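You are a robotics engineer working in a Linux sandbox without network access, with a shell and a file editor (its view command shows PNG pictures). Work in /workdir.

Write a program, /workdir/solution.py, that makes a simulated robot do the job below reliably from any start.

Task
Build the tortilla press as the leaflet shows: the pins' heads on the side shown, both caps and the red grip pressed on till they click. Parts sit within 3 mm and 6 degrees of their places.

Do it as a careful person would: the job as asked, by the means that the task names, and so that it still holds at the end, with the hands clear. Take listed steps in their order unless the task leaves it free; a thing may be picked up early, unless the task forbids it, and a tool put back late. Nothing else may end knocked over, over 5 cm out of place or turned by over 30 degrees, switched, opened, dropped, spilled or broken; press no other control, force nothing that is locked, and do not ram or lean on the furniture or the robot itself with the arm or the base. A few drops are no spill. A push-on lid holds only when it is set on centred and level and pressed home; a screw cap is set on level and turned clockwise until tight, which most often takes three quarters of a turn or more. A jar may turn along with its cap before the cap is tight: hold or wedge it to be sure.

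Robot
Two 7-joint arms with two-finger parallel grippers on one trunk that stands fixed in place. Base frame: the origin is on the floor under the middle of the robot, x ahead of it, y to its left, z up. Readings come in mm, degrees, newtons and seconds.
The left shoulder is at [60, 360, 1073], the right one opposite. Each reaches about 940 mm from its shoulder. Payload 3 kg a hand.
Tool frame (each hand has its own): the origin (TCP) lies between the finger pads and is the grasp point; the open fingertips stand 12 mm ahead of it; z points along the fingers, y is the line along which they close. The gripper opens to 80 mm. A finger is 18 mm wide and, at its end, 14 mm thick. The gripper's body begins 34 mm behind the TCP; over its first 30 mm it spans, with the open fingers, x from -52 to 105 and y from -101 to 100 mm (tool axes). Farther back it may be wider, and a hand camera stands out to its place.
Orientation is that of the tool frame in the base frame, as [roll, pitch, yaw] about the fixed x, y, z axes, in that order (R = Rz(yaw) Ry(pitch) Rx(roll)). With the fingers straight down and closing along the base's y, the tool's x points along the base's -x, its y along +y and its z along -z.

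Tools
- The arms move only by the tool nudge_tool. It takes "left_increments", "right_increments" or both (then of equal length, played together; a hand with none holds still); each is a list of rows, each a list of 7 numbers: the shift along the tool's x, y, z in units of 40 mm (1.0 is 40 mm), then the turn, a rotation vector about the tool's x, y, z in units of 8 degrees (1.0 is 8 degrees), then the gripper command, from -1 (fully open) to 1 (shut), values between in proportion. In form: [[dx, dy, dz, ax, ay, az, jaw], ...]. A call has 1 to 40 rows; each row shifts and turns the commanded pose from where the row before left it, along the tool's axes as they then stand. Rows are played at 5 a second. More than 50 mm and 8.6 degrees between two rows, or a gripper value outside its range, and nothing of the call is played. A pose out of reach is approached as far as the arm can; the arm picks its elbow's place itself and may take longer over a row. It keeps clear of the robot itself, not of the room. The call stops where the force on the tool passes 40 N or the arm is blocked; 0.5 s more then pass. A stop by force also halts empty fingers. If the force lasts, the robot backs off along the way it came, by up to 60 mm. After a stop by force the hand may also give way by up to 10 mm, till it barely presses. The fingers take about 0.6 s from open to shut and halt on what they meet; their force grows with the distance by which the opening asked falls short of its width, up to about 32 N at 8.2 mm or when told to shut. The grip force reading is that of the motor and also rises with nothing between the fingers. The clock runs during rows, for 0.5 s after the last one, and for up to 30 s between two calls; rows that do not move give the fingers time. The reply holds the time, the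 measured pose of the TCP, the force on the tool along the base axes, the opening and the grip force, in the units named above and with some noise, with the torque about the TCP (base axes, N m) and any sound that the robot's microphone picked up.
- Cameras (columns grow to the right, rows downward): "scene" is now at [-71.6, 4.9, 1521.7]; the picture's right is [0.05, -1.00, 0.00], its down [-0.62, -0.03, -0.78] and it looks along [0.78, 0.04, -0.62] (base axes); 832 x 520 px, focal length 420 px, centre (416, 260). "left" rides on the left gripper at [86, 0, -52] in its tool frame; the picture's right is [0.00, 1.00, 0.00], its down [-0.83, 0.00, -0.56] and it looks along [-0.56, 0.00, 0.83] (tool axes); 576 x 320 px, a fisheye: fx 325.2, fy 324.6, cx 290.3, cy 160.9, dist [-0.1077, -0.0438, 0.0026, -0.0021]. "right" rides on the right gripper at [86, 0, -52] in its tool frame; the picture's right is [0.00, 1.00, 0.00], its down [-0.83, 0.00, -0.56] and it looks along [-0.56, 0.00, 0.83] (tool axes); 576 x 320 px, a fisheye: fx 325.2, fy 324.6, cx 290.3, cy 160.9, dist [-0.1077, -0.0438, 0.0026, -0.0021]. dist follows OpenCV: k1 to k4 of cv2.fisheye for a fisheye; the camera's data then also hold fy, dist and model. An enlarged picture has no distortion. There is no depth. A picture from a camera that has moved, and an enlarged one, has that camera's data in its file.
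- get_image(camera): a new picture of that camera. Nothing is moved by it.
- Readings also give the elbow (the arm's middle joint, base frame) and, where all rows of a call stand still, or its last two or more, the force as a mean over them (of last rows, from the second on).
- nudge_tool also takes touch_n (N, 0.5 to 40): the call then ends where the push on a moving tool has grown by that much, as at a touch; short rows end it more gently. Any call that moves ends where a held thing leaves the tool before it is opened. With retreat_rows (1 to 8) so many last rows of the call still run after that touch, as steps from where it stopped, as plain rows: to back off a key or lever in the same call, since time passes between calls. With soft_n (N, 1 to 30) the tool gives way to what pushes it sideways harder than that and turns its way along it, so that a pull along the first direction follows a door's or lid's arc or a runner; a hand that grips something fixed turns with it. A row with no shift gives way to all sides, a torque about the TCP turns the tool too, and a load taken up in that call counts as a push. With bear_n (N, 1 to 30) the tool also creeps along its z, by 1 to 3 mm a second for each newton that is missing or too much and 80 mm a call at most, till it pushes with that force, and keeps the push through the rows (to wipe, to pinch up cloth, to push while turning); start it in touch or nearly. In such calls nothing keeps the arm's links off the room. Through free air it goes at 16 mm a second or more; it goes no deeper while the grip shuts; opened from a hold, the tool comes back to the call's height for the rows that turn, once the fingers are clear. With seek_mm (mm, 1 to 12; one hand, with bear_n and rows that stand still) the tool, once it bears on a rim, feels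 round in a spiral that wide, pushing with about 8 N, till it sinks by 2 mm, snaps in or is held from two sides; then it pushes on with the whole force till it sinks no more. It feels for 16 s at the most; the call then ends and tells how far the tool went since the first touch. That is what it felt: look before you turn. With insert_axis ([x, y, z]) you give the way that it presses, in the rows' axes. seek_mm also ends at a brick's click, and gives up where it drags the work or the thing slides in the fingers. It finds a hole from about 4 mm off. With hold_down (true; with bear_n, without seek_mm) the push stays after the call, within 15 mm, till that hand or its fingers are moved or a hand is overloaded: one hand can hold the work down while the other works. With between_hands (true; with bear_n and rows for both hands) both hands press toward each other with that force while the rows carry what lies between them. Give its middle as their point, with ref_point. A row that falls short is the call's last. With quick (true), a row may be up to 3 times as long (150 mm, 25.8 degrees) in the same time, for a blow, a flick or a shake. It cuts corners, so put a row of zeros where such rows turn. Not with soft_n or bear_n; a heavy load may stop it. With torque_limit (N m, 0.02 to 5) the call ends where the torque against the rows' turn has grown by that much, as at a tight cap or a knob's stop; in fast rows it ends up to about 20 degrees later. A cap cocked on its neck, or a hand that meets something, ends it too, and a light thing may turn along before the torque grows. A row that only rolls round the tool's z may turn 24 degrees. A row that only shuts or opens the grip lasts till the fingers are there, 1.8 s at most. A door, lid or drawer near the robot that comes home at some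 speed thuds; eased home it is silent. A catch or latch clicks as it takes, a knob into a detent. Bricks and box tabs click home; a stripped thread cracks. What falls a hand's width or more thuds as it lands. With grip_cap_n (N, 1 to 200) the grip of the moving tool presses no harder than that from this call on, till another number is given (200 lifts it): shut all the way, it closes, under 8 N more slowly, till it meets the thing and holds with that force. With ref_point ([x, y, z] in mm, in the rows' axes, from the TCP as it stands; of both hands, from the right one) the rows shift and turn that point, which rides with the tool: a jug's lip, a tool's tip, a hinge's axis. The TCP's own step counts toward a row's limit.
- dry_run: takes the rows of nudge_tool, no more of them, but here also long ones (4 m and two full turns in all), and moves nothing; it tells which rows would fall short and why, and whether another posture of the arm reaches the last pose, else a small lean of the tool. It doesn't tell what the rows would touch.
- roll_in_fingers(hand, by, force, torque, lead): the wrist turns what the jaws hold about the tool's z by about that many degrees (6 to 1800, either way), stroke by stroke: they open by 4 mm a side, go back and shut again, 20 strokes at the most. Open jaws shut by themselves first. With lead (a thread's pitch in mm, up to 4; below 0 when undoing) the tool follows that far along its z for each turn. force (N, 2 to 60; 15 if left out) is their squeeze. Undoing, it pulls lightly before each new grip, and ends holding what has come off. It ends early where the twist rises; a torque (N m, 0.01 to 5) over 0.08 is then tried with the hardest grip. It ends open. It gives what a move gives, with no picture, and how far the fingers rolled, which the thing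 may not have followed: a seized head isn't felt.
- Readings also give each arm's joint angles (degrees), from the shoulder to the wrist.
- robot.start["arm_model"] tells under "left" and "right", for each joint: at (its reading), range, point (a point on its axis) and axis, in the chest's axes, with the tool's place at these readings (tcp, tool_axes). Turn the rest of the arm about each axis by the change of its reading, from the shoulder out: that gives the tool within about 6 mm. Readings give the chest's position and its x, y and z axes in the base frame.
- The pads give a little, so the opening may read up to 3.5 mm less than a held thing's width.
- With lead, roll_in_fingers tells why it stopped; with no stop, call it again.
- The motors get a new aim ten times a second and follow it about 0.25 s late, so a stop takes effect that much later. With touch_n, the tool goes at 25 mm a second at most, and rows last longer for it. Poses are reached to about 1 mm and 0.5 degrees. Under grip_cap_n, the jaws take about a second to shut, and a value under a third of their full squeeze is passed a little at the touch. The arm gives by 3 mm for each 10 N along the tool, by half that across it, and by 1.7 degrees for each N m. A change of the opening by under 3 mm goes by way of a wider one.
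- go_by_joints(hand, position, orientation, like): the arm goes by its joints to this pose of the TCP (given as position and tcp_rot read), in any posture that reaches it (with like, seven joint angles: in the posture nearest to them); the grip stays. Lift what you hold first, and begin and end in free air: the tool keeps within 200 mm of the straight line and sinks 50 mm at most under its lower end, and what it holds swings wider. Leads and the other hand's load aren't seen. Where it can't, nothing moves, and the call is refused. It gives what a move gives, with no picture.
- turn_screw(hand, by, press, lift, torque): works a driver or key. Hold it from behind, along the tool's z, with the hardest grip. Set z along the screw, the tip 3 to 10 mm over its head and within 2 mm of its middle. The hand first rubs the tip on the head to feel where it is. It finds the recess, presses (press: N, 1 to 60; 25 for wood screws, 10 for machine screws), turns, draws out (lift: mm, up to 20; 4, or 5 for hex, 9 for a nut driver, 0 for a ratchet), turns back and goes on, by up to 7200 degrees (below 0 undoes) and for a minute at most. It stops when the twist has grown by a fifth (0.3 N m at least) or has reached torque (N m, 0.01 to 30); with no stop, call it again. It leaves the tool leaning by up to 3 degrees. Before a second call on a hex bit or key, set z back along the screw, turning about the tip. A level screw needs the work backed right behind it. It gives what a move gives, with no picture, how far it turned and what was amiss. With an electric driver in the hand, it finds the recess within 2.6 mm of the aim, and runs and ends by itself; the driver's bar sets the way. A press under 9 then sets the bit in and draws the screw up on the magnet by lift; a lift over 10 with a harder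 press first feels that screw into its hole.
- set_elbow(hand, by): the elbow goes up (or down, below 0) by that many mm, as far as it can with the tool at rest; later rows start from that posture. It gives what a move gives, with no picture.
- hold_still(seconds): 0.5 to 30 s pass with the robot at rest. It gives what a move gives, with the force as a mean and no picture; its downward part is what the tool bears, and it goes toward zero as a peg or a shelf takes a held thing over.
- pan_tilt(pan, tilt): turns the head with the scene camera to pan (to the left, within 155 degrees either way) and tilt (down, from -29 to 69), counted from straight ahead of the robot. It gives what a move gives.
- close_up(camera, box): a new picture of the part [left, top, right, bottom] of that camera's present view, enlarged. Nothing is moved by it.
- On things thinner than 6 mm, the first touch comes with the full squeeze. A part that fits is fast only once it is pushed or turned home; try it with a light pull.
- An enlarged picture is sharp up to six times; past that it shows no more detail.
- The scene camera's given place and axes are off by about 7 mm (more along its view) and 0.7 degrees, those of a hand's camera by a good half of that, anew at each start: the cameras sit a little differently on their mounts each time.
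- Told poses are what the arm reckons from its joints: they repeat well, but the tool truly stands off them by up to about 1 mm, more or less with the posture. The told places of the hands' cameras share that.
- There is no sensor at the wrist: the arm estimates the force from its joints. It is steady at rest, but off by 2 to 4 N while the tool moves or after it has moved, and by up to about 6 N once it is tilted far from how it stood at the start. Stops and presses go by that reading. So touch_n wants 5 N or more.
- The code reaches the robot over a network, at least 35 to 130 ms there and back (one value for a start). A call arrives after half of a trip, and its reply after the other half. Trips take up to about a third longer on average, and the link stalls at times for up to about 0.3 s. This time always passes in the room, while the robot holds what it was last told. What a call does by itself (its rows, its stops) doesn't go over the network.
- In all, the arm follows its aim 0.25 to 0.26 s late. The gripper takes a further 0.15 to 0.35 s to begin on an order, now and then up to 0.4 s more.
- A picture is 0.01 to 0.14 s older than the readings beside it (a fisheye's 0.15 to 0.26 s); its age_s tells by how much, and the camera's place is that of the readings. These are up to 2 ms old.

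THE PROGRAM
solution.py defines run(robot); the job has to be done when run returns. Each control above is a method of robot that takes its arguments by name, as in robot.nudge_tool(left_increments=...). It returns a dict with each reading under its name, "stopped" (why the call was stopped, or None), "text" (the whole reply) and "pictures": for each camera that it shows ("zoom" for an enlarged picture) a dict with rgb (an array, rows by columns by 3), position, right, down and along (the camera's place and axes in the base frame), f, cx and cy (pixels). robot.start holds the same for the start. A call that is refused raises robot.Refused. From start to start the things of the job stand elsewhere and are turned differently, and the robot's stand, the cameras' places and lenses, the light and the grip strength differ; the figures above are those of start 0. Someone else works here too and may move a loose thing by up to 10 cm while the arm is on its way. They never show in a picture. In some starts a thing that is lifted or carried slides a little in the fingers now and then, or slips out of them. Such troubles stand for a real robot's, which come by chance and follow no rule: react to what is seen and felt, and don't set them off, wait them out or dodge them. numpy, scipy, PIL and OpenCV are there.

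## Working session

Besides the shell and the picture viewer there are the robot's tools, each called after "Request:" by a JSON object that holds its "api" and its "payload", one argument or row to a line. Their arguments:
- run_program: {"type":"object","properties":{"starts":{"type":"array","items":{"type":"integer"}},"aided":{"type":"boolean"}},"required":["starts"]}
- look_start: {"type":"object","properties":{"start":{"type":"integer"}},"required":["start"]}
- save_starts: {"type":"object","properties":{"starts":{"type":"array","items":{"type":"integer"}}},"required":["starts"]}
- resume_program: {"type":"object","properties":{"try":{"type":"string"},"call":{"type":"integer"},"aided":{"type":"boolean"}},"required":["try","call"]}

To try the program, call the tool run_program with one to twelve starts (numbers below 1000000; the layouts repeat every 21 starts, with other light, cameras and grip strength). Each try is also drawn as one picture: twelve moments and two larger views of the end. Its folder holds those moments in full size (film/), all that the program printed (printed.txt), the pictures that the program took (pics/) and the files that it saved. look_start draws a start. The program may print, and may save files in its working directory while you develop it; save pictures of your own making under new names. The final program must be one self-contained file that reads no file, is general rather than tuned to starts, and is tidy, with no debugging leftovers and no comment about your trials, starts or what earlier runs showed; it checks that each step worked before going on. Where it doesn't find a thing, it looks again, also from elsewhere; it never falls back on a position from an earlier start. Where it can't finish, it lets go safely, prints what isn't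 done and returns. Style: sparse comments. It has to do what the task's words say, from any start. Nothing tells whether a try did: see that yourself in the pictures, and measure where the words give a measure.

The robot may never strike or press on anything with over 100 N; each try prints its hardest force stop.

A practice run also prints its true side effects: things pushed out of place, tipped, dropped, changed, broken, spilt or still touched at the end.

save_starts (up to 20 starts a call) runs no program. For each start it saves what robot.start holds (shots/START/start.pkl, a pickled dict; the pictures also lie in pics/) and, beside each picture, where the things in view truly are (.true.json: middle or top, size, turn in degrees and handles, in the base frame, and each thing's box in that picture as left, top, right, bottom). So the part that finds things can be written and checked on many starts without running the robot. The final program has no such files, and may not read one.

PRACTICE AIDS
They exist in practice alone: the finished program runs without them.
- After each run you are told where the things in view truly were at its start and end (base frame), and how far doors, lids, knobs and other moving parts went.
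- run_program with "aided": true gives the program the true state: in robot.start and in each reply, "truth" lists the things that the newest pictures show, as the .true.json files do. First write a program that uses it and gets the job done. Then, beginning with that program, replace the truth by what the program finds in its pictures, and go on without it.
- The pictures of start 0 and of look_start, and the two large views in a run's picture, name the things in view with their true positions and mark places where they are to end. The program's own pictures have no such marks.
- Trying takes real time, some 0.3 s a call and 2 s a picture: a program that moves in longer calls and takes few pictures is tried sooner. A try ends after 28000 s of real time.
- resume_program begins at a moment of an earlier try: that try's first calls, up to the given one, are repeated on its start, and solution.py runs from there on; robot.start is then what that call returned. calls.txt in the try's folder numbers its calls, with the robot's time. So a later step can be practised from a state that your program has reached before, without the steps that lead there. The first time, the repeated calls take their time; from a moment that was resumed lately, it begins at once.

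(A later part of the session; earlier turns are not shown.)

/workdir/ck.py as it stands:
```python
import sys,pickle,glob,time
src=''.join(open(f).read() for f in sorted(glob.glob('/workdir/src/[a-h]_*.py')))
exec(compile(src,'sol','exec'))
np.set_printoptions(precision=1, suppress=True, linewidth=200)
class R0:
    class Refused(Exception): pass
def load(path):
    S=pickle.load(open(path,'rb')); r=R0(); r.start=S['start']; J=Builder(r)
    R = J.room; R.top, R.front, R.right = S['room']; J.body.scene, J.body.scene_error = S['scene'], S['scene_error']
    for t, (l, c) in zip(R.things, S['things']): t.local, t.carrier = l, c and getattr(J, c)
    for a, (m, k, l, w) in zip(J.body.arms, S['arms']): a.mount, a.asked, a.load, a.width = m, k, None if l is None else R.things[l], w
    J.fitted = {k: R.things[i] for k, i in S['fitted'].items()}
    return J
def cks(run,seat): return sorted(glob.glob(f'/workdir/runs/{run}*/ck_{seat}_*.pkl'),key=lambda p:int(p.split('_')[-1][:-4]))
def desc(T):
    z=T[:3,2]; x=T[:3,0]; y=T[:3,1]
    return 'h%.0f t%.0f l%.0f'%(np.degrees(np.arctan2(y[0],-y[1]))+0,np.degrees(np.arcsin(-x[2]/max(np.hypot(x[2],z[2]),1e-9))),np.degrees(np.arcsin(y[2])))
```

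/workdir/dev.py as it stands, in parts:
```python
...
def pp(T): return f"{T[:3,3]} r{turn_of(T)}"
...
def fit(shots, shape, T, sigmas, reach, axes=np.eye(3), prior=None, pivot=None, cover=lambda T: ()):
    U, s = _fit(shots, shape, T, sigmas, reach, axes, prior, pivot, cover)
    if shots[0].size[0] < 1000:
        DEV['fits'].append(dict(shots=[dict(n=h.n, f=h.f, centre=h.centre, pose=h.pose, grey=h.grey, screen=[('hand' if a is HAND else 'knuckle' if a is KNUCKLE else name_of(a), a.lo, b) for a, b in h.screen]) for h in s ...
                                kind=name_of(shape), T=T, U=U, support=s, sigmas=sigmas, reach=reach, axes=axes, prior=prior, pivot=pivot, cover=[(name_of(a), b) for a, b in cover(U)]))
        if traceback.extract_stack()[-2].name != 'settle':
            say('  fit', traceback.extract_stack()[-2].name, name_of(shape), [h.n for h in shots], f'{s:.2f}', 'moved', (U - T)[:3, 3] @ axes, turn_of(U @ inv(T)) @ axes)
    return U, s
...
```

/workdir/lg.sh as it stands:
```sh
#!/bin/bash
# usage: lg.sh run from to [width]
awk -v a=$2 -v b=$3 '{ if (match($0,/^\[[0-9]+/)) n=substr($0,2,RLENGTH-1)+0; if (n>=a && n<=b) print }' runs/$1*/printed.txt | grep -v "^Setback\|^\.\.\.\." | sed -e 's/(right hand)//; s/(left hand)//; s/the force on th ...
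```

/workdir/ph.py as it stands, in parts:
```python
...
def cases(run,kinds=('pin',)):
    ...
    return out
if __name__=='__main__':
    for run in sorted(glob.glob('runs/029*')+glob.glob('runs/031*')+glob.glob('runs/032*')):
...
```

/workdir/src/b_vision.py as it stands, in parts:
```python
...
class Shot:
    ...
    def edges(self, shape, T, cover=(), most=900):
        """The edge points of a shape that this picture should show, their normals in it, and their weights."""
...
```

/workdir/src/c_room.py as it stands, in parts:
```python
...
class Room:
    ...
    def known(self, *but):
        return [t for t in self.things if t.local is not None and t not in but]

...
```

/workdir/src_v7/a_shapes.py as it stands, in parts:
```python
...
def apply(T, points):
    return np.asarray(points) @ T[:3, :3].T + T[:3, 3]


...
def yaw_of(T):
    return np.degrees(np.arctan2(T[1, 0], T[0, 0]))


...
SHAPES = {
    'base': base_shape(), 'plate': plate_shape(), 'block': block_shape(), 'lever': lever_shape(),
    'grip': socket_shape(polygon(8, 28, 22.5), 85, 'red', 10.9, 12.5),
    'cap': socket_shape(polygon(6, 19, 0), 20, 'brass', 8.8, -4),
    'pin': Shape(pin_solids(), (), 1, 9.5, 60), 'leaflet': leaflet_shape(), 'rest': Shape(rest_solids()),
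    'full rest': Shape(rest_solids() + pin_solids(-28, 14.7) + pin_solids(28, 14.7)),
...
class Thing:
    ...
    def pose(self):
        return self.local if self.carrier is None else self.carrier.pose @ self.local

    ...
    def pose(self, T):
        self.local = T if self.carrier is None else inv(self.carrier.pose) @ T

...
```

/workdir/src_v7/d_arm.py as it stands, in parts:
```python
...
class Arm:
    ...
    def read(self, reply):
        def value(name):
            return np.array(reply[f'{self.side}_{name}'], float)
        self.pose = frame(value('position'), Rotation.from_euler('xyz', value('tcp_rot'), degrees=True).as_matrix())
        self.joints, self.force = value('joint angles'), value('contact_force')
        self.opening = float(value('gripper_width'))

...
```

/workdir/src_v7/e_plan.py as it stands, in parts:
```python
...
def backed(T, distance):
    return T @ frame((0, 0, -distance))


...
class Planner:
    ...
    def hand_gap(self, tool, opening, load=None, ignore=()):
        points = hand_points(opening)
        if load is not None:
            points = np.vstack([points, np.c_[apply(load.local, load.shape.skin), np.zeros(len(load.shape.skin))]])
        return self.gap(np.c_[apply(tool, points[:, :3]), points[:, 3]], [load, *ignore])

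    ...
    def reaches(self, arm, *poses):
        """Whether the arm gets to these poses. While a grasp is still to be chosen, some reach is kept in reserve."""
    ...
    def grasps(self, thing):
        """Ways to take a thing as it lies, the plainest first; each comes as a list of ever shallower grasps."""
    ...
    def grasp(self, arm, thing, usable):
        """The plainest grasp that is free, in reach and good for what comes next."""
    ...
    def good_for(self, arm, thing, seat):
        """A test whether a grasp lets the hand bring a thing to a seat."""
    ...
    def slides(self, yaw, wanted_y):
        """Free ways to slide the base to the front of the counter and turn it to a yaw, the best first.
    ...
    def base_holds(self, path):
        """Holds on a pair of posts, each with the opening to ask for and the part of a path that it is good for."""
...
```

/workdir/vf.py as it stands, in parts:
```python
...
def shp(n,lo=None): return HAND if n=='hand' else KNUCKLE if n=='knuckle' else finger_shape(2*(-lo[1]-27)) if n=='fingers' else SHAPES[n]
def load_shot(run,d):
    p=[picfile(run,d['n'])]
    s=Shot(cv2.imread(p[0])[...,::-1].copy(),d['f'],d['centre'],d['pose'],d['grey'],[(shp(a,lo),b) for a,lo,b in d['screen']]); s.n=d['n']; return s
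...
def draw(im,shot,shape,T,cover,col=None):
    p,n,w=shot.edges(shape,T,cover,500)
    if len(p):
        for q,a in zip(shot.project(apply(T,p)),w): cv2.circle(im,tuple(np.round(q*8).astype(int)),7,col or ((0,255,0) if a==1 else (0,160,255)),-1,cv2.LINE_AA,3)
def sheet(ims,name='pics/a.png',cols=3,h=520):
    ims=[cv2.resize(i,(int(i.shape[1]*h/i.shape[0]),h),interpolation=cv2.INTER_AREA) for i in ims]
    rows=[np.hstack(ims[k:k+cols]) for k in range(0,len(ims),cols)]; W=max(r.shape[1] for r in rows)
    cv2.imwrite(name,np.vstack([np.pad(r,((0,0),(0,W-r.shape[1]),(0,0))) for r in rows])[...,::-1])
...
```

```bash
cd /workdir && ./lg.sh 034_start67 228 400 230 | grep -v "^\[[0-9]* [0-9]*s\] \(fit\|match\|leaflet\|top\|measure\|review\|locate\|rest\|inspect\)" | cut -c1-170 | head -150
```

```text
[228 428s] go_by_joints
[230 432s] -> [ 760.2 -204.4 929.9] 100.8 err [ 0.2 0.2 -0.1] yaw 25 tilt 90
[232 435s] -> [ 760.2 -204.1 929.7] 100.8 err [ 0.2 0.6 -0.3] yaw 25 tilt 90
[235 440s] nudge 11 t8 r [ 768.5 -246.7 935.2] F[ 0. -2. 2.7] w32.8 
[238 445s] holds pin w 21.1 [-41.3 0.2 14.3] joints [ 18.8 38. -16.5 81.6 24.4 64.4 -106.1]
[238 445s] slide_in right high pin -2.5 -7
[239 452s] sight right high pin
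[241 452s] in base [-93.3 0. 0.1] r[-15.5 -0.5 0. ] err [-0.8 -0. -0.3] yaw -1 tilt 90 | base err [-0.8 1.9 1. ] yaw -1 tilt 0
[245 464s] nudge 40 t8 r [ 802.6 32.7 1013.9] F[-1.2 -5.1 -1.3] w21.1 
[246 468s] nudge 17 t8 r [ 803.8 56.3 1013.4] F[-1.2 -3.3 -2. ] w21.1 
[246 468s] let_go right base 70
[249 472s] error high pin True [ 0.2 -2.8 -0.3] 0.32660678850526875 err [-1. 0.5 0.2] yaw -0 tilt 90 | base err [-1.3 1. 1. ] yaw -1 tilt 0
[249 472s] STEP high cap cpu 29
[249 472s] pick right cap
[251 477s] -> [ 626.2 -294.2 924.6] -122.8 err [-0.8 -0.2 0.6] yaw 1 tilt 90
[253 479s] -> [ 626. -294.3 924.8] -122.8 err [-1. -0.3 0.8] yaw 1 tilt 90
[256 485s] nudge 11 t8 r [ 626.8 -292.7 929.3] F[ 0. -2. -0.1] w38.2 
[259 490s] holds cap w 21.1 [2.5 0. 4. ] joints [ 32.4 11.5 -27.3 126.4 24.1 38.2 -69.9]
[259 490s] put_down right
[262 500s] nudge 18 t6 r [644.1 -23.8 929.5] F[ 1.4 -1.7 1.7] w21.1 
[262 500s] let_go right
[264 503s] pick left cap
[267 512s] -> [646.3 -25.1 925.3] -89.2 err [0.3 0.9 1.3] yaw 1 tilt 90
[269 514s] -> [646.3 -25.3 925.6] -89.2 err [0.3 0.7 1.6] yaw 1 tilt 90
[272 520s] nudge 11 t8 l [646.2 -22.3 928.5] F[ 1. 1.1 -0.6] w37.4 
[275 525s] holds cap w 21.1 [-2.7 -0. 3.4] joints [ 5.7 38.8 34.9 87.7 -23.9 61.3 -42.6]
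[276 534s] back_pin right high pin
[283 548s] nudge 15 t8 r [ 801.8 27.4 1014.6] F[-1. -1.8 -0.7] w0.0 
[284 553s] nudge 25 t6 r [ 803.1 40.5 1012.7] F[ 0.1 -5.8 -1.4] w0.0 
[284 553s] press
[284 553s] slide_in left high cap -3 -5.5
[285 555s] sight left high cap
[288 555s] in base [-23.8 -1.4 1.2] r[8.2 3.6 0.2] err [0.6 2.3 1.6] yaw -0 tilt 90 | base err [-0.3 3.4 0.2] yaw -0 tilt 0
[291 559s] sight left high cap
[294 559s] in base [-18.6 -0.4 0.5] r[ 8.1 -1.1 -0.8] err [-0.3 2.6 1.8] yaw 22 tilt 93 | base err [0.2 3. 0.1] yaw -0 tilt 0
[295 562s] sight left high cap
[298 562s] in base [-17.8 0.2 0.1] r[ 8.4 -0.2 -0. ] err [0.2 2.1 2.2] yaw 15 tilt 92 | base err [ 0.1 3.3 -0.1] yaw -0 tilt 0
[299 565s] nudge 12 t8 l [ 810.9 163.8 1008.9] F[-1.2 3.7 1.4] w21.1 stopped in row 9 : TOUCHch
[301 567s] sight left high cap
[304 567s] in base [-25.7 -0.3 0.5] r[8.7 1.5 0.9] err [-0. 2.3 2.5] yaw 16 tilt 92 | base err [ 0.1 3.4 -0.2] yaw -0 tilt 0
[305 570s] sight left high cap
[308 570s] in base [-18.8 -0. 0.2] r[ 8.8 -0. 0.1] err [0.4 1.9 1.9] yaw 23 tilt 93 | base err [ 0.6 3. -0.5] yaw -0 tilt 0
[312 577s] nudge 12 t8 l [ 811.1 161. 1009.4] F[0.9 1.7 0.8] w21.1 stopped in row 12 : TOUCHc
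[314 580s] sight left high cap
[317 580s] in base [-25.9 -0.1 0.8] r[ 8.9 -0.4 -0.2] err [0.7 2.7 2.1] yaw 26 tilt 94 | base err [ 0.6 3.6 -0.8] yaw -0 tilt 0
[324 590s] nudge 12 t8 l [ 811.1 159.3 1010. ] F[ 0.3 5. -0.1] w21.1 
[326 593s] sight left high cap
[329 593s] in base [-26.5 0.5 0.1] r[ 8.8 -0.2 0.1] err [0.6 2.6 2.5] yaw 25 tilt 94 | base err [ 0.9 3. -0.7] yaw -0 tilt 0
[334 602s] nudge 13 t8 l [ 811.2 158.7 1007.3] F[1.8 2.8 0.8] w21.1 stopped in row 13 : TOUCHc
[336 605s] sight left high cap
[339 605s] in base [-26.1 0.8 -0.2] r[ 8.8 -0.2 0. ] err [0.3 2. 2.1] yaw 25 tilt 94 | base err [ 0.3 2.9 -0.8] yaw -0 tilt 0
[345 614s] nudge 13 t8 l [ 811.9 157.5 1008.8] F[0.3 4.3 0.6] w21.1 
[346 617s] nudge 14 t7 l [ 812.1 154.8 1009.5] F[ 1.1 9.4 -0.3] w21.1 
[347 618s] nudge 1 l [ 812.6 154.7 1009.6] F[ 0.4 10.5 -1.6] w21.1 r [ 805.4 31.6 1012.6] F[-3.8 -9.9 -1.7] w0.0 
[348 619s] nudge 1 l [ 812.4 154.8 1009.5] F[ 1.6 9.4 -2.2] w21.1 r [ 805.8 32. 1012.6] F[ -3.8 -11.7 -1.2] w0.0 
[349 620s] nudge 1 l [ 812.4 154.6 1009.4] F[ 1.1 11.4 -2.1] w21.1 r [ 805.8 32.1 1012.5] F[ -2.8 -13.2 -0.9] w0.0 
[350 621s] nudge 1 l [ 812.3 154.1 1008.9] F[-0.7 12.4 -2.6] w21.1 r [ 806.1 33.2 1012.6] F[ -5.8 -14.6 -2.4] w0.0 
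[351 622s] nudge 1 l [ 812.4 153.9 1008.8] F[-1.2 14.1 -0.8] w21.1 r [ 806. 33.3 1012.6] F[ -4.4 -15.4 -2.5] w0.0 
[352 622s] nudge 1 l [ 812.3 153.5 1008.6] F[-1.9 13.7 -1.2] w21.1 r [ 806. 33.4 1012.6] F[ -4.5 -17.3 -2.7] w0.0 
[353 623s] nudge 1 l [ 812.6 153. 1008. ] F[-1.3 15. -2.8] w21.1 r [ 805.9 33.5 1012.6] F[ -4.4 -17.2 -2.9] w0.0 
[354 624s] nudge 1 l [ 812.6 152.9 1008.1] F[-1.1 15.7 -1.9] w21.1 r [ 806.3 33.6 1012.7] F[ -6.2 -18.1 -1.8] w0.0 
[355 625s] nudge 1 l [ 812.6 152.8 1008.2] F[-1.6 16.9 -3.4] w21.1 r [ 806.5 33.7 1012.6] F[ -5.6 -18.4 -0.9] w0.0 
[356 626s] nudge 1 l [ 812.4 152.5 1008.2] F[ 0.5 18.1 -3.7] w21.1 r [ 806.6 33.4 1012.7] F[ -6.1 -18.8 -0.8] w0.0 
[357 626s] nudge 1 l [ 811.4 150.9 1009.2] F[-3.4 14.7 -0.9] w21.1 r [ 806.1 37.6 1013.2] F[ -2.3 -10.6 -2. ] w0.0 
[358 627s] nudge 1 l [ 811.3 150.8 1009.3] F[-4.5 16.4 -0.6] w21.1 r [ 806. 37.6 1013.2] F[ -2.8 -10.5 -1.7] w0.0 
[359 628s] nudge 1 l [ 811.5 150.5 1010. ] F[-4.9 16. -0.1] w21.1 r [ 806. 37.7 1013.2] F[ -2.6 -10.5 -2.2] w0.0 
[360 629s] nudge 1 l [ 811.4 149.7 1010.1] F[-4.6 17. -1.1] w21.1 r [ 806. 37.7 1013.2] F[ -2.5 -10.5 -2.5] w0.0 
[361 630s] nudge 1 l [ 811. 147.3 1011.1] F[-3.1 14.7 0.8] w21.1 r [ 805.7 38.1 1013.2] F[-1.5 -9.9 -2.9] w0.0 
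[362 630s] nudge 1 l [ 811.1 147.2 1011. ] F[-6.4 16.3 2.4] w20.7 r [ 805.5 38.5 1013.2] F[ 0.1 -9.6 -2.8] w0.0 
[363 631s] nudge 1 l [ 811.1 147.2 1011. ] F[-6.7 16. 2.2] w20.7 r [ 805.2 38.8 1013.3] F[ -0.4 -10.1 -2.1] w0.0 
[364 632s] nudge 1 l [ 811.1 147.2 1010.9] F[-4.6 17.7 2.2] w20.7 r [ 805.2 39.1 1013.3] F[-0.6 -9.9 -1.6] w0.0 
[365 633s] nudge 1 l [ 811.6 146.1 1011.1] F[-5. 16.7 2.6] w20.7 r [ 805.6 38.4 1013.3] F[-1.3 -8.8 -0.4] w0.0 
[366 634s] nudge 1 l [ 811.6 146.2 1011.1] F[-3.5 13.6 3.2] w20.7 r [ 804.9 38.5 1013.7] F[-1. -5.6 -0.8] w0.0 
[366 634s] SETBACK the high cap did not click
[366 634s] free_hands
[366 634s] let_go right
[370 644s] nudge 7 l [ 809.7 137.7 1025.2] F[ -3.5 0.3 -12.7] w20.7 
[370 644s] put_down left
[372 657s] nudge 40 l [ 719.4 253.2 1088.4] F[-0.9 -0.7 0.7] w0.0 stopped in row 40 : the held thing left the tool; the comma heard: thud, thud
[372 657s] SETBACK the left hand did not get to its place (stopped in row 40 : the held thing left the tool; the commanded pose is now the measured one)
[373 666s] nudge 40 t6 l [ 719.6 252.7 1009.4] F[2. 0.9 0.5] w0.0 
[374 675s] nudge 40 t6 l [720.5 253.2 929.4] F[-0.2 0.3 0.5] w0.0 
[375 676s] nudge 3 t6 l [720.7 252.9 927.5] F[-0.2 -0.7 1.7] w0.0 stopped in row 3 : TOUCHch
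[375 676s] let_go left
[378 687s] overview
[382 687s] base [767. 102.3 915.8] -13 err [1. 0.5 2. ] yaw -0 tilt 0
[382 687s] plate [748.9 107.1 948.3] -13 err [-1. 3.1 0.3] yaw -0 tilt 0
[382 687s] block [819.2 89.4 983.5] 166 err [0.2 2.4 0.5] yaw -1 tilt 0
[382 687s] lever [ 757.2 105.3 1009.8] -13 err [0.2 0.3 0.8] yaw -6 tilt 90
[382 687s] grip [ 650. -138.9 929.8] 6 err [ 1. -0.9 0.8] yaw 0 tilt 90
[382 687s] cap [671.4 169.3 978.2] -103 err [1.4 0.3 1.2] yaw -0 tilt 90
[382 687s] cap [684.9 245.2 925.3] 56 err [-0.1 1.2 1.3] yaw -1 tilt 90
[382 687s] pin [660.7 124.3 978.3] 77 err [ 0.6 -0. 1.3] yaw -0 tilt 90
[382 687s] pin [ 869.1 75.7 1009.4] 77 err [0. 0.3 1.4] yaw 0 tilt 90
[386 694s] -> [767.3 102.7 916. ] -13.1 err [1.2 0.8 2.2] yaw -0 tilt 0
[386 694s] error plate True [-0.8 -1.9 -0. ] 0.23143001864915036 err [-1.3 1.2 0.6] yaw -0 tilt 0 | base err [1.2 0.8 2.2] yaw -0 tilt 0
[386 694s] error low pin True [ 0.5 -0.4 0. ] 0.6004346813638406 err [0.6 0.1 1.5] yaw -0 tilt 90 | base err [1.2 0.8 2.2] yaw -0 tilt 0
[386 694s] error low cap True [ 0.6 -0.3 0.1] 0.6255042883969221 err [1.3 0.6 1.3] yaw -0 tilt 90 | base err [1.2 0.8 2.2] yaw -0 tilt 0
[386 694s] error block True [-0. -3.3 0. ] 0.14912792916557013 err [-0.1 0.3 0.9] yaw -0 tilt 0 | base err [1.2 0.8 2.2] yaw -0 tilt 0
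[386 694s] error lever True [0.5 0.7 0. ] 0.2981974179510788 err [0.4 0.8 1. ] yaw -6 tilt 90 | base err [1.2 0.8 2.2] yaw -0 tilt 0
[386 694s] error high pin True [-1.1 -0.6 -0.3] 0.891675357344877 err [-1.2 0.6 1.9] yaw 1 tilt 90 | base err [1.2 0.8 2.2] yaw -0 tilt 0
[386 694s] STEP high cap cpu 48
[386 694s] slide_base 0 53.08227738802162
[388 699s] -> [685.4 244.7 925.2] -123.3 err [0.4 0.7 1.2] yaw -0 tilt 90
[388 699s] draw_out
[388 699s] make_room cap
[388 699s] slide_base 0.0 9.692057880556433
[388 699s] draw_out
[388 699s] make_room cap
[388 699s] slide_base 0.0 9.692057880556433
[388 699s] SETBACK there is no way to bring the cap to its place
[388 699s] free_hands
[389 716s] overview
[393 716s] base [767.3 102.7 916. ] -13 err [1.2 0.8 2.2] yaw -0 tilt 0
[393 716s] plate [748.7 105.2 948.6] -13 err [-1.3 1.2 0.6] yaw -0 tilt 0
[393 716s] block [818.9 87.3 983.9] 167 err [-0.1 0.3 0.9] yaw -0 tilt 0
[393 716s] lever [ 757.4 105.8 1010. ] -13 err [0.4 0.8 1. ] yaw -6 tilt 90
[393 716s] grip [ 650. -138.9 929.8] 6 err [ 1. -0.9 0.8] yaw 0 tilt 90
[393 716s] cap [671.3 169.6 978.3] -103 err [1.3 0.6 1.3] yaw -0 tilt 90
[393 716s] cap [685.4 244.7 925.2] -123 err [0.4 0.7 1.2] yaw -0 tilt 90
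[393 716s] pin [660.7 124.4 978.5] 77 err [0.6 0.1 1.5] yaw -0 tilt 90
[393 716s] pin [ 867.9 76. 1009.9] 78 err [-1.2 0.6 1.9] yaw 1 tilt 90
[397 721s] -> [764.8 102.8 916.5] -12.9 err [-1.4 0.6 2.7] yaw 0 tilt 0
[397 721s] error plate True [-0.8 -1. -0. ] 0.5241700916706851 err [-3.8 1.7 1. ] yaw -0 tilt 0 | base err [-1.4 0.6 2.7] yaw 0 tilt 0
[397 721s] error low pin True [-1.3 1.3 -0. ] 1.0948931202174355 err [-3.4 1.5 1.8] yaw -1 tilt 90 | base err [-1.4 0.6 2.7] yaw 0 tilt 0
[397 721s] error low cap True [-1.4 0.4 -0. ] 0.4356287926195053 err [-3.3 1.1 1.7] yaw -0 tilt 90 | base err [-1.4 0.6 2.7] yaw 0 tilt 0
[397 721s] error block True [-0. -2.8 0. ] 0.5855276742586079 err [-2.6 0.7 1.3] yaw -1 tilt 0 | base err [-1.4 0.6 2.7] yaw 0 tilt 0
[397 721s] error lever True [0.5 1.7 0. ] 0.4880476783387488 err [-2.1 1.3 1.4] yaw -6 tilt 90 | base err [-1.4 0.6 2.7] yaw 0 tilt 0
[397 721s] error high pin True [-1. -0.6 -0.2] 0.9962485499392503 err [-3.7 0.5 2.4] yaw 1 tilt 90 | base err [-1.4 0.6 2.7] yaw 0 tilt 0
[397 721s] STEP high cap cpu 65
[397 721s] slide_base 0 53.08227738802162
[399 726s] -> [685.4 244.7 925. ] -123.3 err [0.4 0.7 1. ] yaw -0 tilt 90
[399 726s] draw_out
[399 726s] make_room cap
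[399 726s] slide_base -7.105427357601002e-15 9.733914291690894
[399 726s] draw_out
[399 726s] make_room cap
[399 726s] slide_base -7.105427357601002e-15 9.733914291690894
[399 726s] SETBACK there is no way to bring the cap to its place
[399 726s] free_hands
```

```bash
cd /workdir && ./lg.sh 034_start67 276 298 200 | grep "fit\|in base"; python3 vf.py 034_start67 288 286 287 298 296 297
```

```text
[278 538s] fit refit base [278] 0.81 moved [-0.2 -0.1 -0.4] [0. 0. 0.1]
[286 555s] fit refit base [286] 0.74 moved [ 1.1 2.5 -0.4] [-0. 0. 0.]
[287 555s] fit sight base [287] 0.84 moved [ 2.8 -1.6 -0.2] [ 0.1 0.1 -0.1]
[288 555s] fit best_fit cap [288, 286, 287] 0.66 moved [-0.1 0. -0.1] [-0.1 0.1 0.1]
[288 555s] fit best_fit cap [288, 286, 287] 0.55 moved [ 3.8 0. -2.9] [0.2 3.2 0.1]
[288 555s] fit best_fit cap [288, 286, 287] 0.66 moved [-0.1 0. -0.1] [-0.1 0.1 0.1]
[288 555s] fit best_fit cap [288, 286, 287] 0.65 moved [ 0. -0. -0.] [ 0. -0. 0.]
[288 555s] fit best_fit cap [288, 286, 287] 0.72 moved [ 1.5 0. -1.7] [0.4 1. 0.3]
[288 555s] fit best_fit cap [288, 286, 287] 0.77 moved [ 1.2 -0. -1.1] [-0.2 0. -0.1]
[288 555s] fit best_fit cap [288, 286, 287] 0.66 moved [ 1.8 -0. -2.2] [ 1.1 1.2 -0.1]
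[288 555s] fit best_fit cap [288, 286, 287] 0.77 moved [ 1.4 0. -1.3] [ 0. -2.9 0. ]
[288 555s] in base [-23.8 -1.4 1.2] r[8.2 3.6 0.2] err [0.6 2.3 1.6] yaw -0 tilt 90 | base err [-0.3 3.4 0.2] yaw -0 tilt 0
[292 559s] fit refit base [292] 0.71 moved [ 0.5 -0.4 -0.1] [-0. 0. 0.]
[293 559s] fit sight base [293] 0.85 moved [ 2.4 -1.4 -0.2] [ 0.1 0.1 -0. ]
[294 559s] fit best_fit cap [294, 292, 293] 0.73 moved [ 0.6 0.1 -0.2] [ 0.4 -1.4 0.3]
[294 559s] fit best_fit cap [294, 292, 293] 0.64 moved [ 2.8 0. -2. ] [ 0.3 -0.3 0.1]
[294 559s] fit best_fit cap [294, 292, 293] 0.36 moved [ 2.1 -0. -1.5] [-0. 0.4 0. ]
[294 559s] fit best_fit cap [294, 292, 293] 0.70 moved [-0.2 0. 0.1] [-0.1 -0.1 0.3]
[294 559s] fit best_fit cap [294, 292, 293] 0.70 moved [-0.4 -0. 0.3] [-0.2 2.1 -0.1]
[294 559s] fit best_fit cap [294, 292, 293] 0.72 moved [-0.4 -0. 0.1] [ 0. -1.9 -0.2]
[294 559s] fit best_fit cap [294, 292, 293] 0.67 moved [-0.3 -0.1 -0.4] [0.6 2. 0.1]
[294 559s] fit best_fit cap [294, 292, 293] 0.65 moved [ 0.6 -0. -0.7] [ 0.3 -2.2 -0.1]
[294 559s] in base [-18.6 -0.4 0.5] r[ 8.1 -1.1 -0.8] err [-0.3 2.6 1.8] yaw 22 tilt 93 | base err [0.2 3. 0.1] yaw -0 tilt 0
[296 562s] fit refit base [296] 0.73 moved [-0.1 0.2 -0.2] [-0. 0. 0.1]
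[297 562s] fit sight base [297] 0.83 moved [ 2.6 -1.6 -0.2] [ 0.1 0.1 -0. ]
[298 562s] fit best_fit cap [298, 296, 297] 0.73 moved [-0.4 0.1 0.2] [-0. -0.1 0.5]
[298 562s] fit best_fit cap [298, 296, 297] 0.64 moved [ 2.3 0. -2. ] [0.2 1.3 0.1]
[298 562s] fit best_fit cap [298, 296, 297] 0.71 moved [ 1.4 0. -1.8] [-0.1 -1.1 0.1]
[298 562s] fit best_fit cap [298, 296, 297] 0.75 moved [ 0.1 0. -0.1] [0.1 0. 0.2]
[298 562s] fit best_fit cap [298, 296, 297] 0.65 moved [-1.3 -0.1 0.9] [ 0. 1.7 -0.3]
[298 562s] fit best_fit cap [298, 296, 297] 0.76 moved [ 0.2 -0.1 -0.3] [ 0.2 -1.6 -0.3]
[298 562s] fit best_fit cap [298, 296, 297] 0.69 moved [ 0.2 -0.1 -1. ] [0.6 2.4 0.2]
[298 562s] fit best_fit cap [298, 296, 297] 0.74 moved [ 0.8 0. -0.9] [ 0.1 -2.5 -0. ]
[298 562s] in base [-17.8 0.2 0.1] r[ 8.4 -0.2 -0. ] err [0.2 2.1 2.2] yaw 15 tilt 92 | base err [ 0.1 3.3 -0.1] yaw -0 tilt 0
```

View /workdir/pics/a.png

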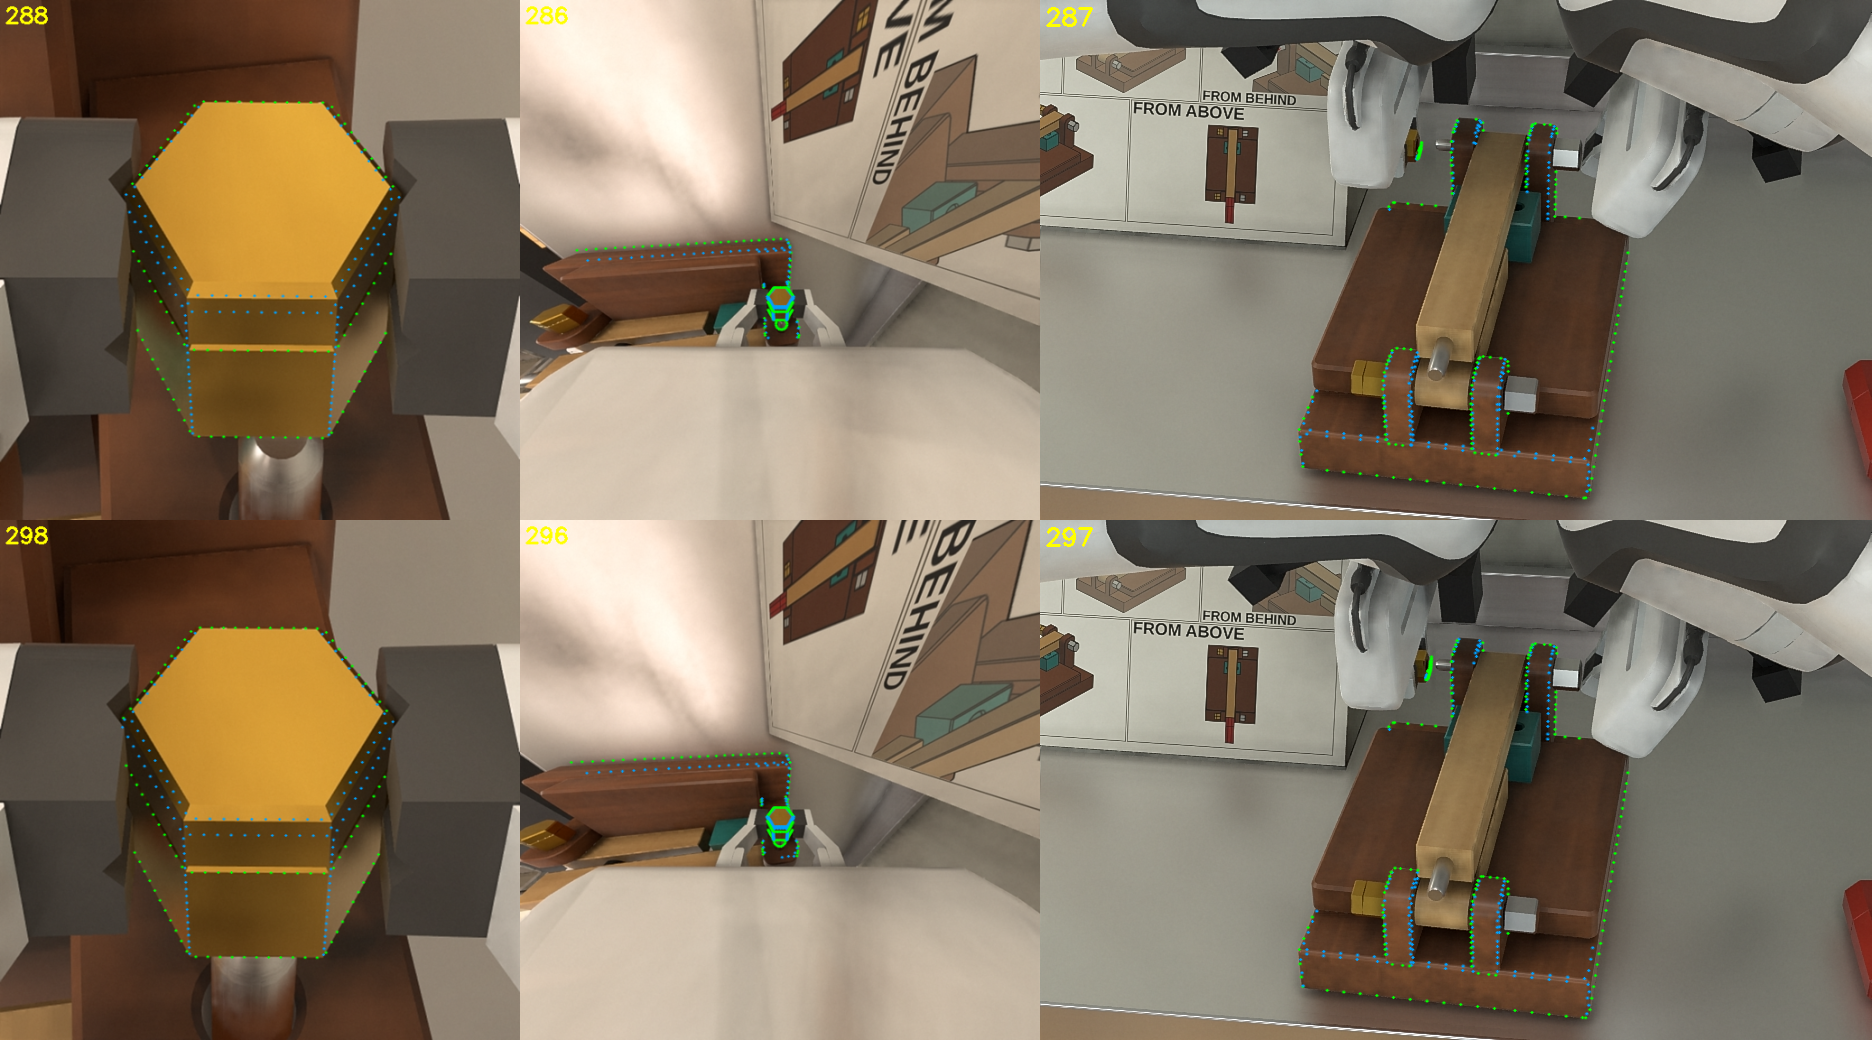

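```bash
cd /workdir && cat > ph4.py <<'EOF'
exec(open('ph.py').read().split("if __name__=='__main__'")[0])
ims=[]
for run,n in (('034_start67',288),('034_start73',187),('034_start70',None),('034_start76',None),('034_start66',None),('034_start74',None)):
    C=cases('runs/'+run,('cap',)); c=next(c for c in C if n is None or c['n']==n)
    f=c['first']; shots=[load_shot(c['run'],d) for d in f['shots']]; cov=[(shp(a),b) for a,b in f['cover']]; sh=SHAPES['cap']
    U,s=fit(shots[:1],sh,f['T'],f['sigmas'],2,f['axes'],pivot=f['pivot'],cover=lambda T:cov)
    print(run,c['n'],'prior err',apply(f['T'],sh.centre)-c['true'],'fit err',apply(U,sh.centre)-c['true'],round(s,2),[round(fit([h],sh,U,(.01,)*6,0.1,cover=lambda T:cov)[1],2) for h in shots],[len(h.edges(sh,U,cov)[0]) for h in shots])
    im=shots[0].rgb.copy(); draw(im,shots[0],sh,U,cov); ims.append(im)
sheet(ims,h=600)
EOF
python3 ph4.py
```

```text
034_start67 288 prior err [0.68 1.33 0.65] fit err [0.67 1.21 0.7 ] 0.89 [np.float64(0.89), np.float64(0.77), np.float64(0.22)] [218, 218, 56]
034_start73 187 prior err [-0.12 -0.19  0.54] fit err [-0.11 -0.27  1.21] 0.92 [np.float64(0.87), np.float64(0.85), 0] [208, 212, 0]
034_start70 141 prior err [0.04 0.16 0.37] fit err [0.01 0.14 0.44] 0.97 [np.float64(0.97), np.float64(0.84), np.float64(0.57)] [121, 152, 140]
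034_start76 175 prior err [-0.06 -0.16  0.47] fit err [-0.07  0.14  0.58] 0.98 [np.float64(0.98), np.float64(0.78), np.float64(0.57)] [142, 157, 140]
034_start66 113 prior err [-0.03 -0.52  1.38] fit err [-0.   -0.29  1.24] 0.99 [np.float64(0.99), np.float64(0.88), np.float64(0.56)] [186, 186, 150]
034_start74 145 prior err [0.43 0.37 1.87] fit err [0.45 0.48 1.81] 0.88 [np.float64(0.89), np.float64(0.79), np.float64(0.53)] [180, 180, 142]
```

View /workdir/pics/a.png

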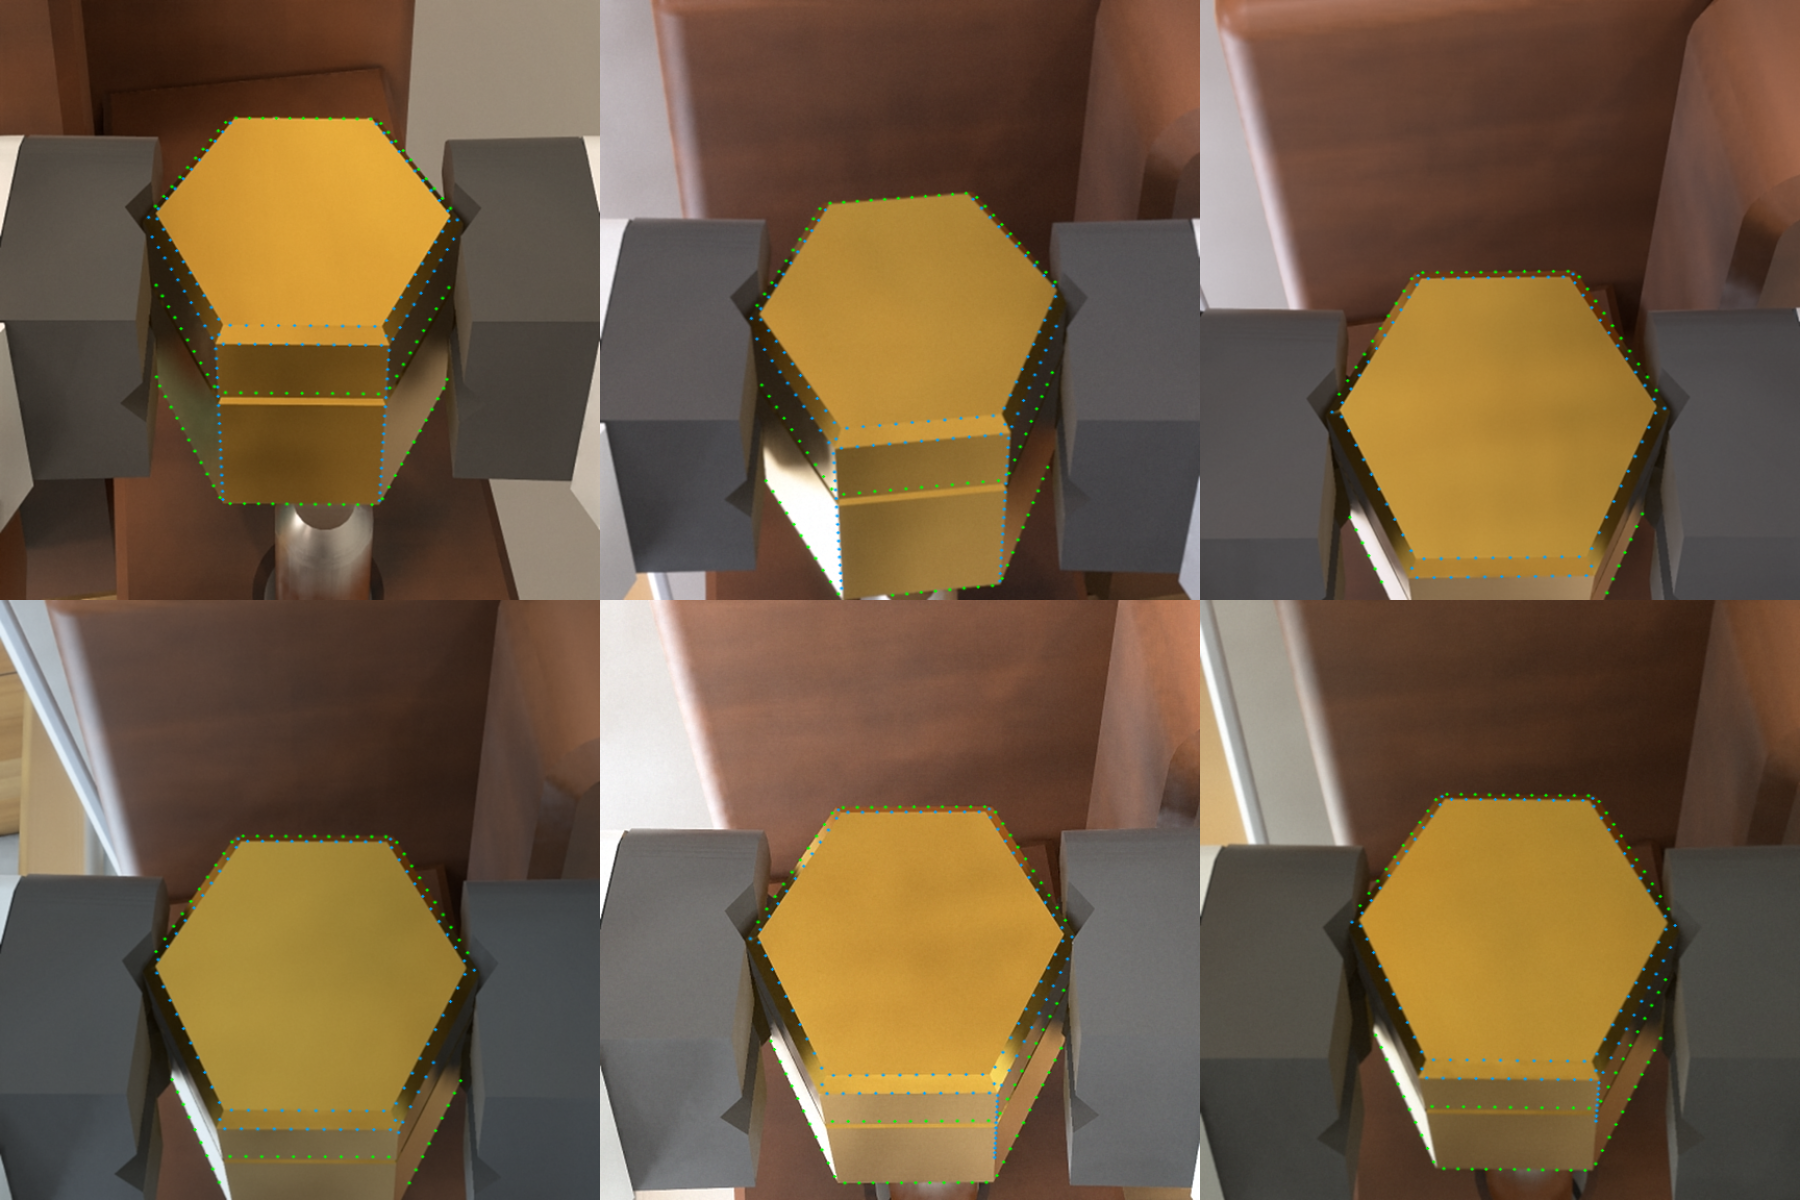

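```bash
cd /workdir && cat > a5.py <<'EOF'
exec(open('/workdir/ck.py').read())
p=cks('034_start67','high_cap')[1]; J=load(p); R=J.room; P=J.plan; print(p)
print([(t.kind,t.pose[:3,3].round().tolist(),round(yaw_of(t.pose))) for t in R.known()])
paths=list(itertools.islice(P.slides(0,88),3)); print(len(paths),[pp[-1][:3,3] for pp in paths])
for hold,op,path in P.base_holds(paths[0]):
    for arm in J.body.arms:
        tool=R.base.pose@hold
        print(arm.side,hold[:3,3],desc(tool),P.reaches(arm,tool),P.reaches(arm,backed(tool,75)),round(P.hand_gap(tool,80),1),round(P.hand_gap(tool,80,ignore=[R.leaflet]),1),round(P.hand_gap(backed(tool,75),80),1))
cap=[t for t in R.known(*J.fitted.values()) if t.kind=='cap'][0]
for arm in J.body.arms:
    g=P.grasp(arm,cap,lambda g:True); print(arm.side,g and desc(g.tool))
    print('usable',[desc(d[0].tool) for d in P.grasps(cap) if P.good_for(arm,cap,'high cap')(d[-1])][:5])
EOF
python3 a5.py
```

```text
/workdir/runs/034_start67/ck_high_cap_386.pkl
[('leaflet', [818.0, 430.0, 917.0], 0), ('base', [767.0, 103.0, 916.0], -13), ('plate', [749.0, 105.0, 949.0], -13), ('block', [819.0, 87.0, 984.0], 167), ('lever', [757.0, 106.0, 1010.0], -13), ('grip', [650.0, -139.0, 930.0], 6), ('rest', [788.0, -199.0, 916.0], 101), ('cap', [671.0, 170.0, 978.0], -103), ('cap', [685.0, 245.0, 925.0], 56), ('pin', [661.0, 124.0, 979.0], 77), ('pin', [868.0, 76.0, 1010.0], 78)]
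3 [array([690.,  88., 916.]), array([690.,  88., 916.]), array([690.,  88., 916.])]
left [-109.2    0.    64. ] h167 t0 l-0 True True -9.0 -9.0 31.0
right [-109.2    0.    64. ] h167 t0 l-0 True False -9.0 -9.0 31.0
left [-109.2    0.    64. ] h-13 t-0 l0 True True -9.0 -9.0 31.0
right [-109.2    0.    64. ] h-13 t-0 l0 True False -9.0 -9.0 31.0
left [105.2   0.   82. ] h167 t0 l-0 False False -4.6 -4.6 20.5
right [105.2   0.   82. ] h167 t0 l-0 False False -4.6 -4.6 20.5
left [105.2   0.   82. ] h-13 t-0 l0 False False -4.6 -4.6 20.5
right [105.2   0.   82. ] h-13 t-0 l0 False False -4.6 -4.6 20.5
left [40.  0. 97.] h167 t0 l-0 False False 8.3 8.3 13.0
right [40.  0. 97.] h167 t0 l-0 False False 8.3 8.3 13.0
left [40.  0. 97.] h-13 t-0 l0 False False 8.3 8.3 13.0
right [40.  0. 97.] h-13 t-0 l0 False False 8.3 8.3 13.0
left [-109.2    0.    64. ] h167 t18 l-0 True True -7.4 -7.4 33.1
right [-109.2    0.    64. ] h167 t18 l-0 True True -7.4 -7.4 33.1
left [-109.2    0.    64. ] h-13 t18 l0 True True -14.8 -14.8 27.9
right [-109.2    0.    64. ] h-13 t18 l0 False False -14.8 -14.8 27.9
left [105.2   0.   82. ] h167 t18 l-0 False False -14.3 -14.3 11.7
right [105.2   0.   82. ] h167 t18 l-0 False False -14.3 -14.3 11.7
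left [105.2   0.   82. ] h-13 t18 l0 False False -5.1 -5.1 3.1
right [105.2   0.   82. ] h-13 t18 l0 False False -5.1 -5.1 3.1
left [40.  0. 97.] h167 t18 l-0 True True -0.7 -0.7 12.2
right [40.  0. 97.] h167 t18 l-0 False False -0.7 -0.7 12.2
left [40.  0. 97.] h-13 t18 l0 False False 8.1 8.1 15.7
right [40.  0. 97.] h-13 t18 l0 False False 8.1 8.1 15.7
left h56 t25 l0
usable []
right None
usable []
```

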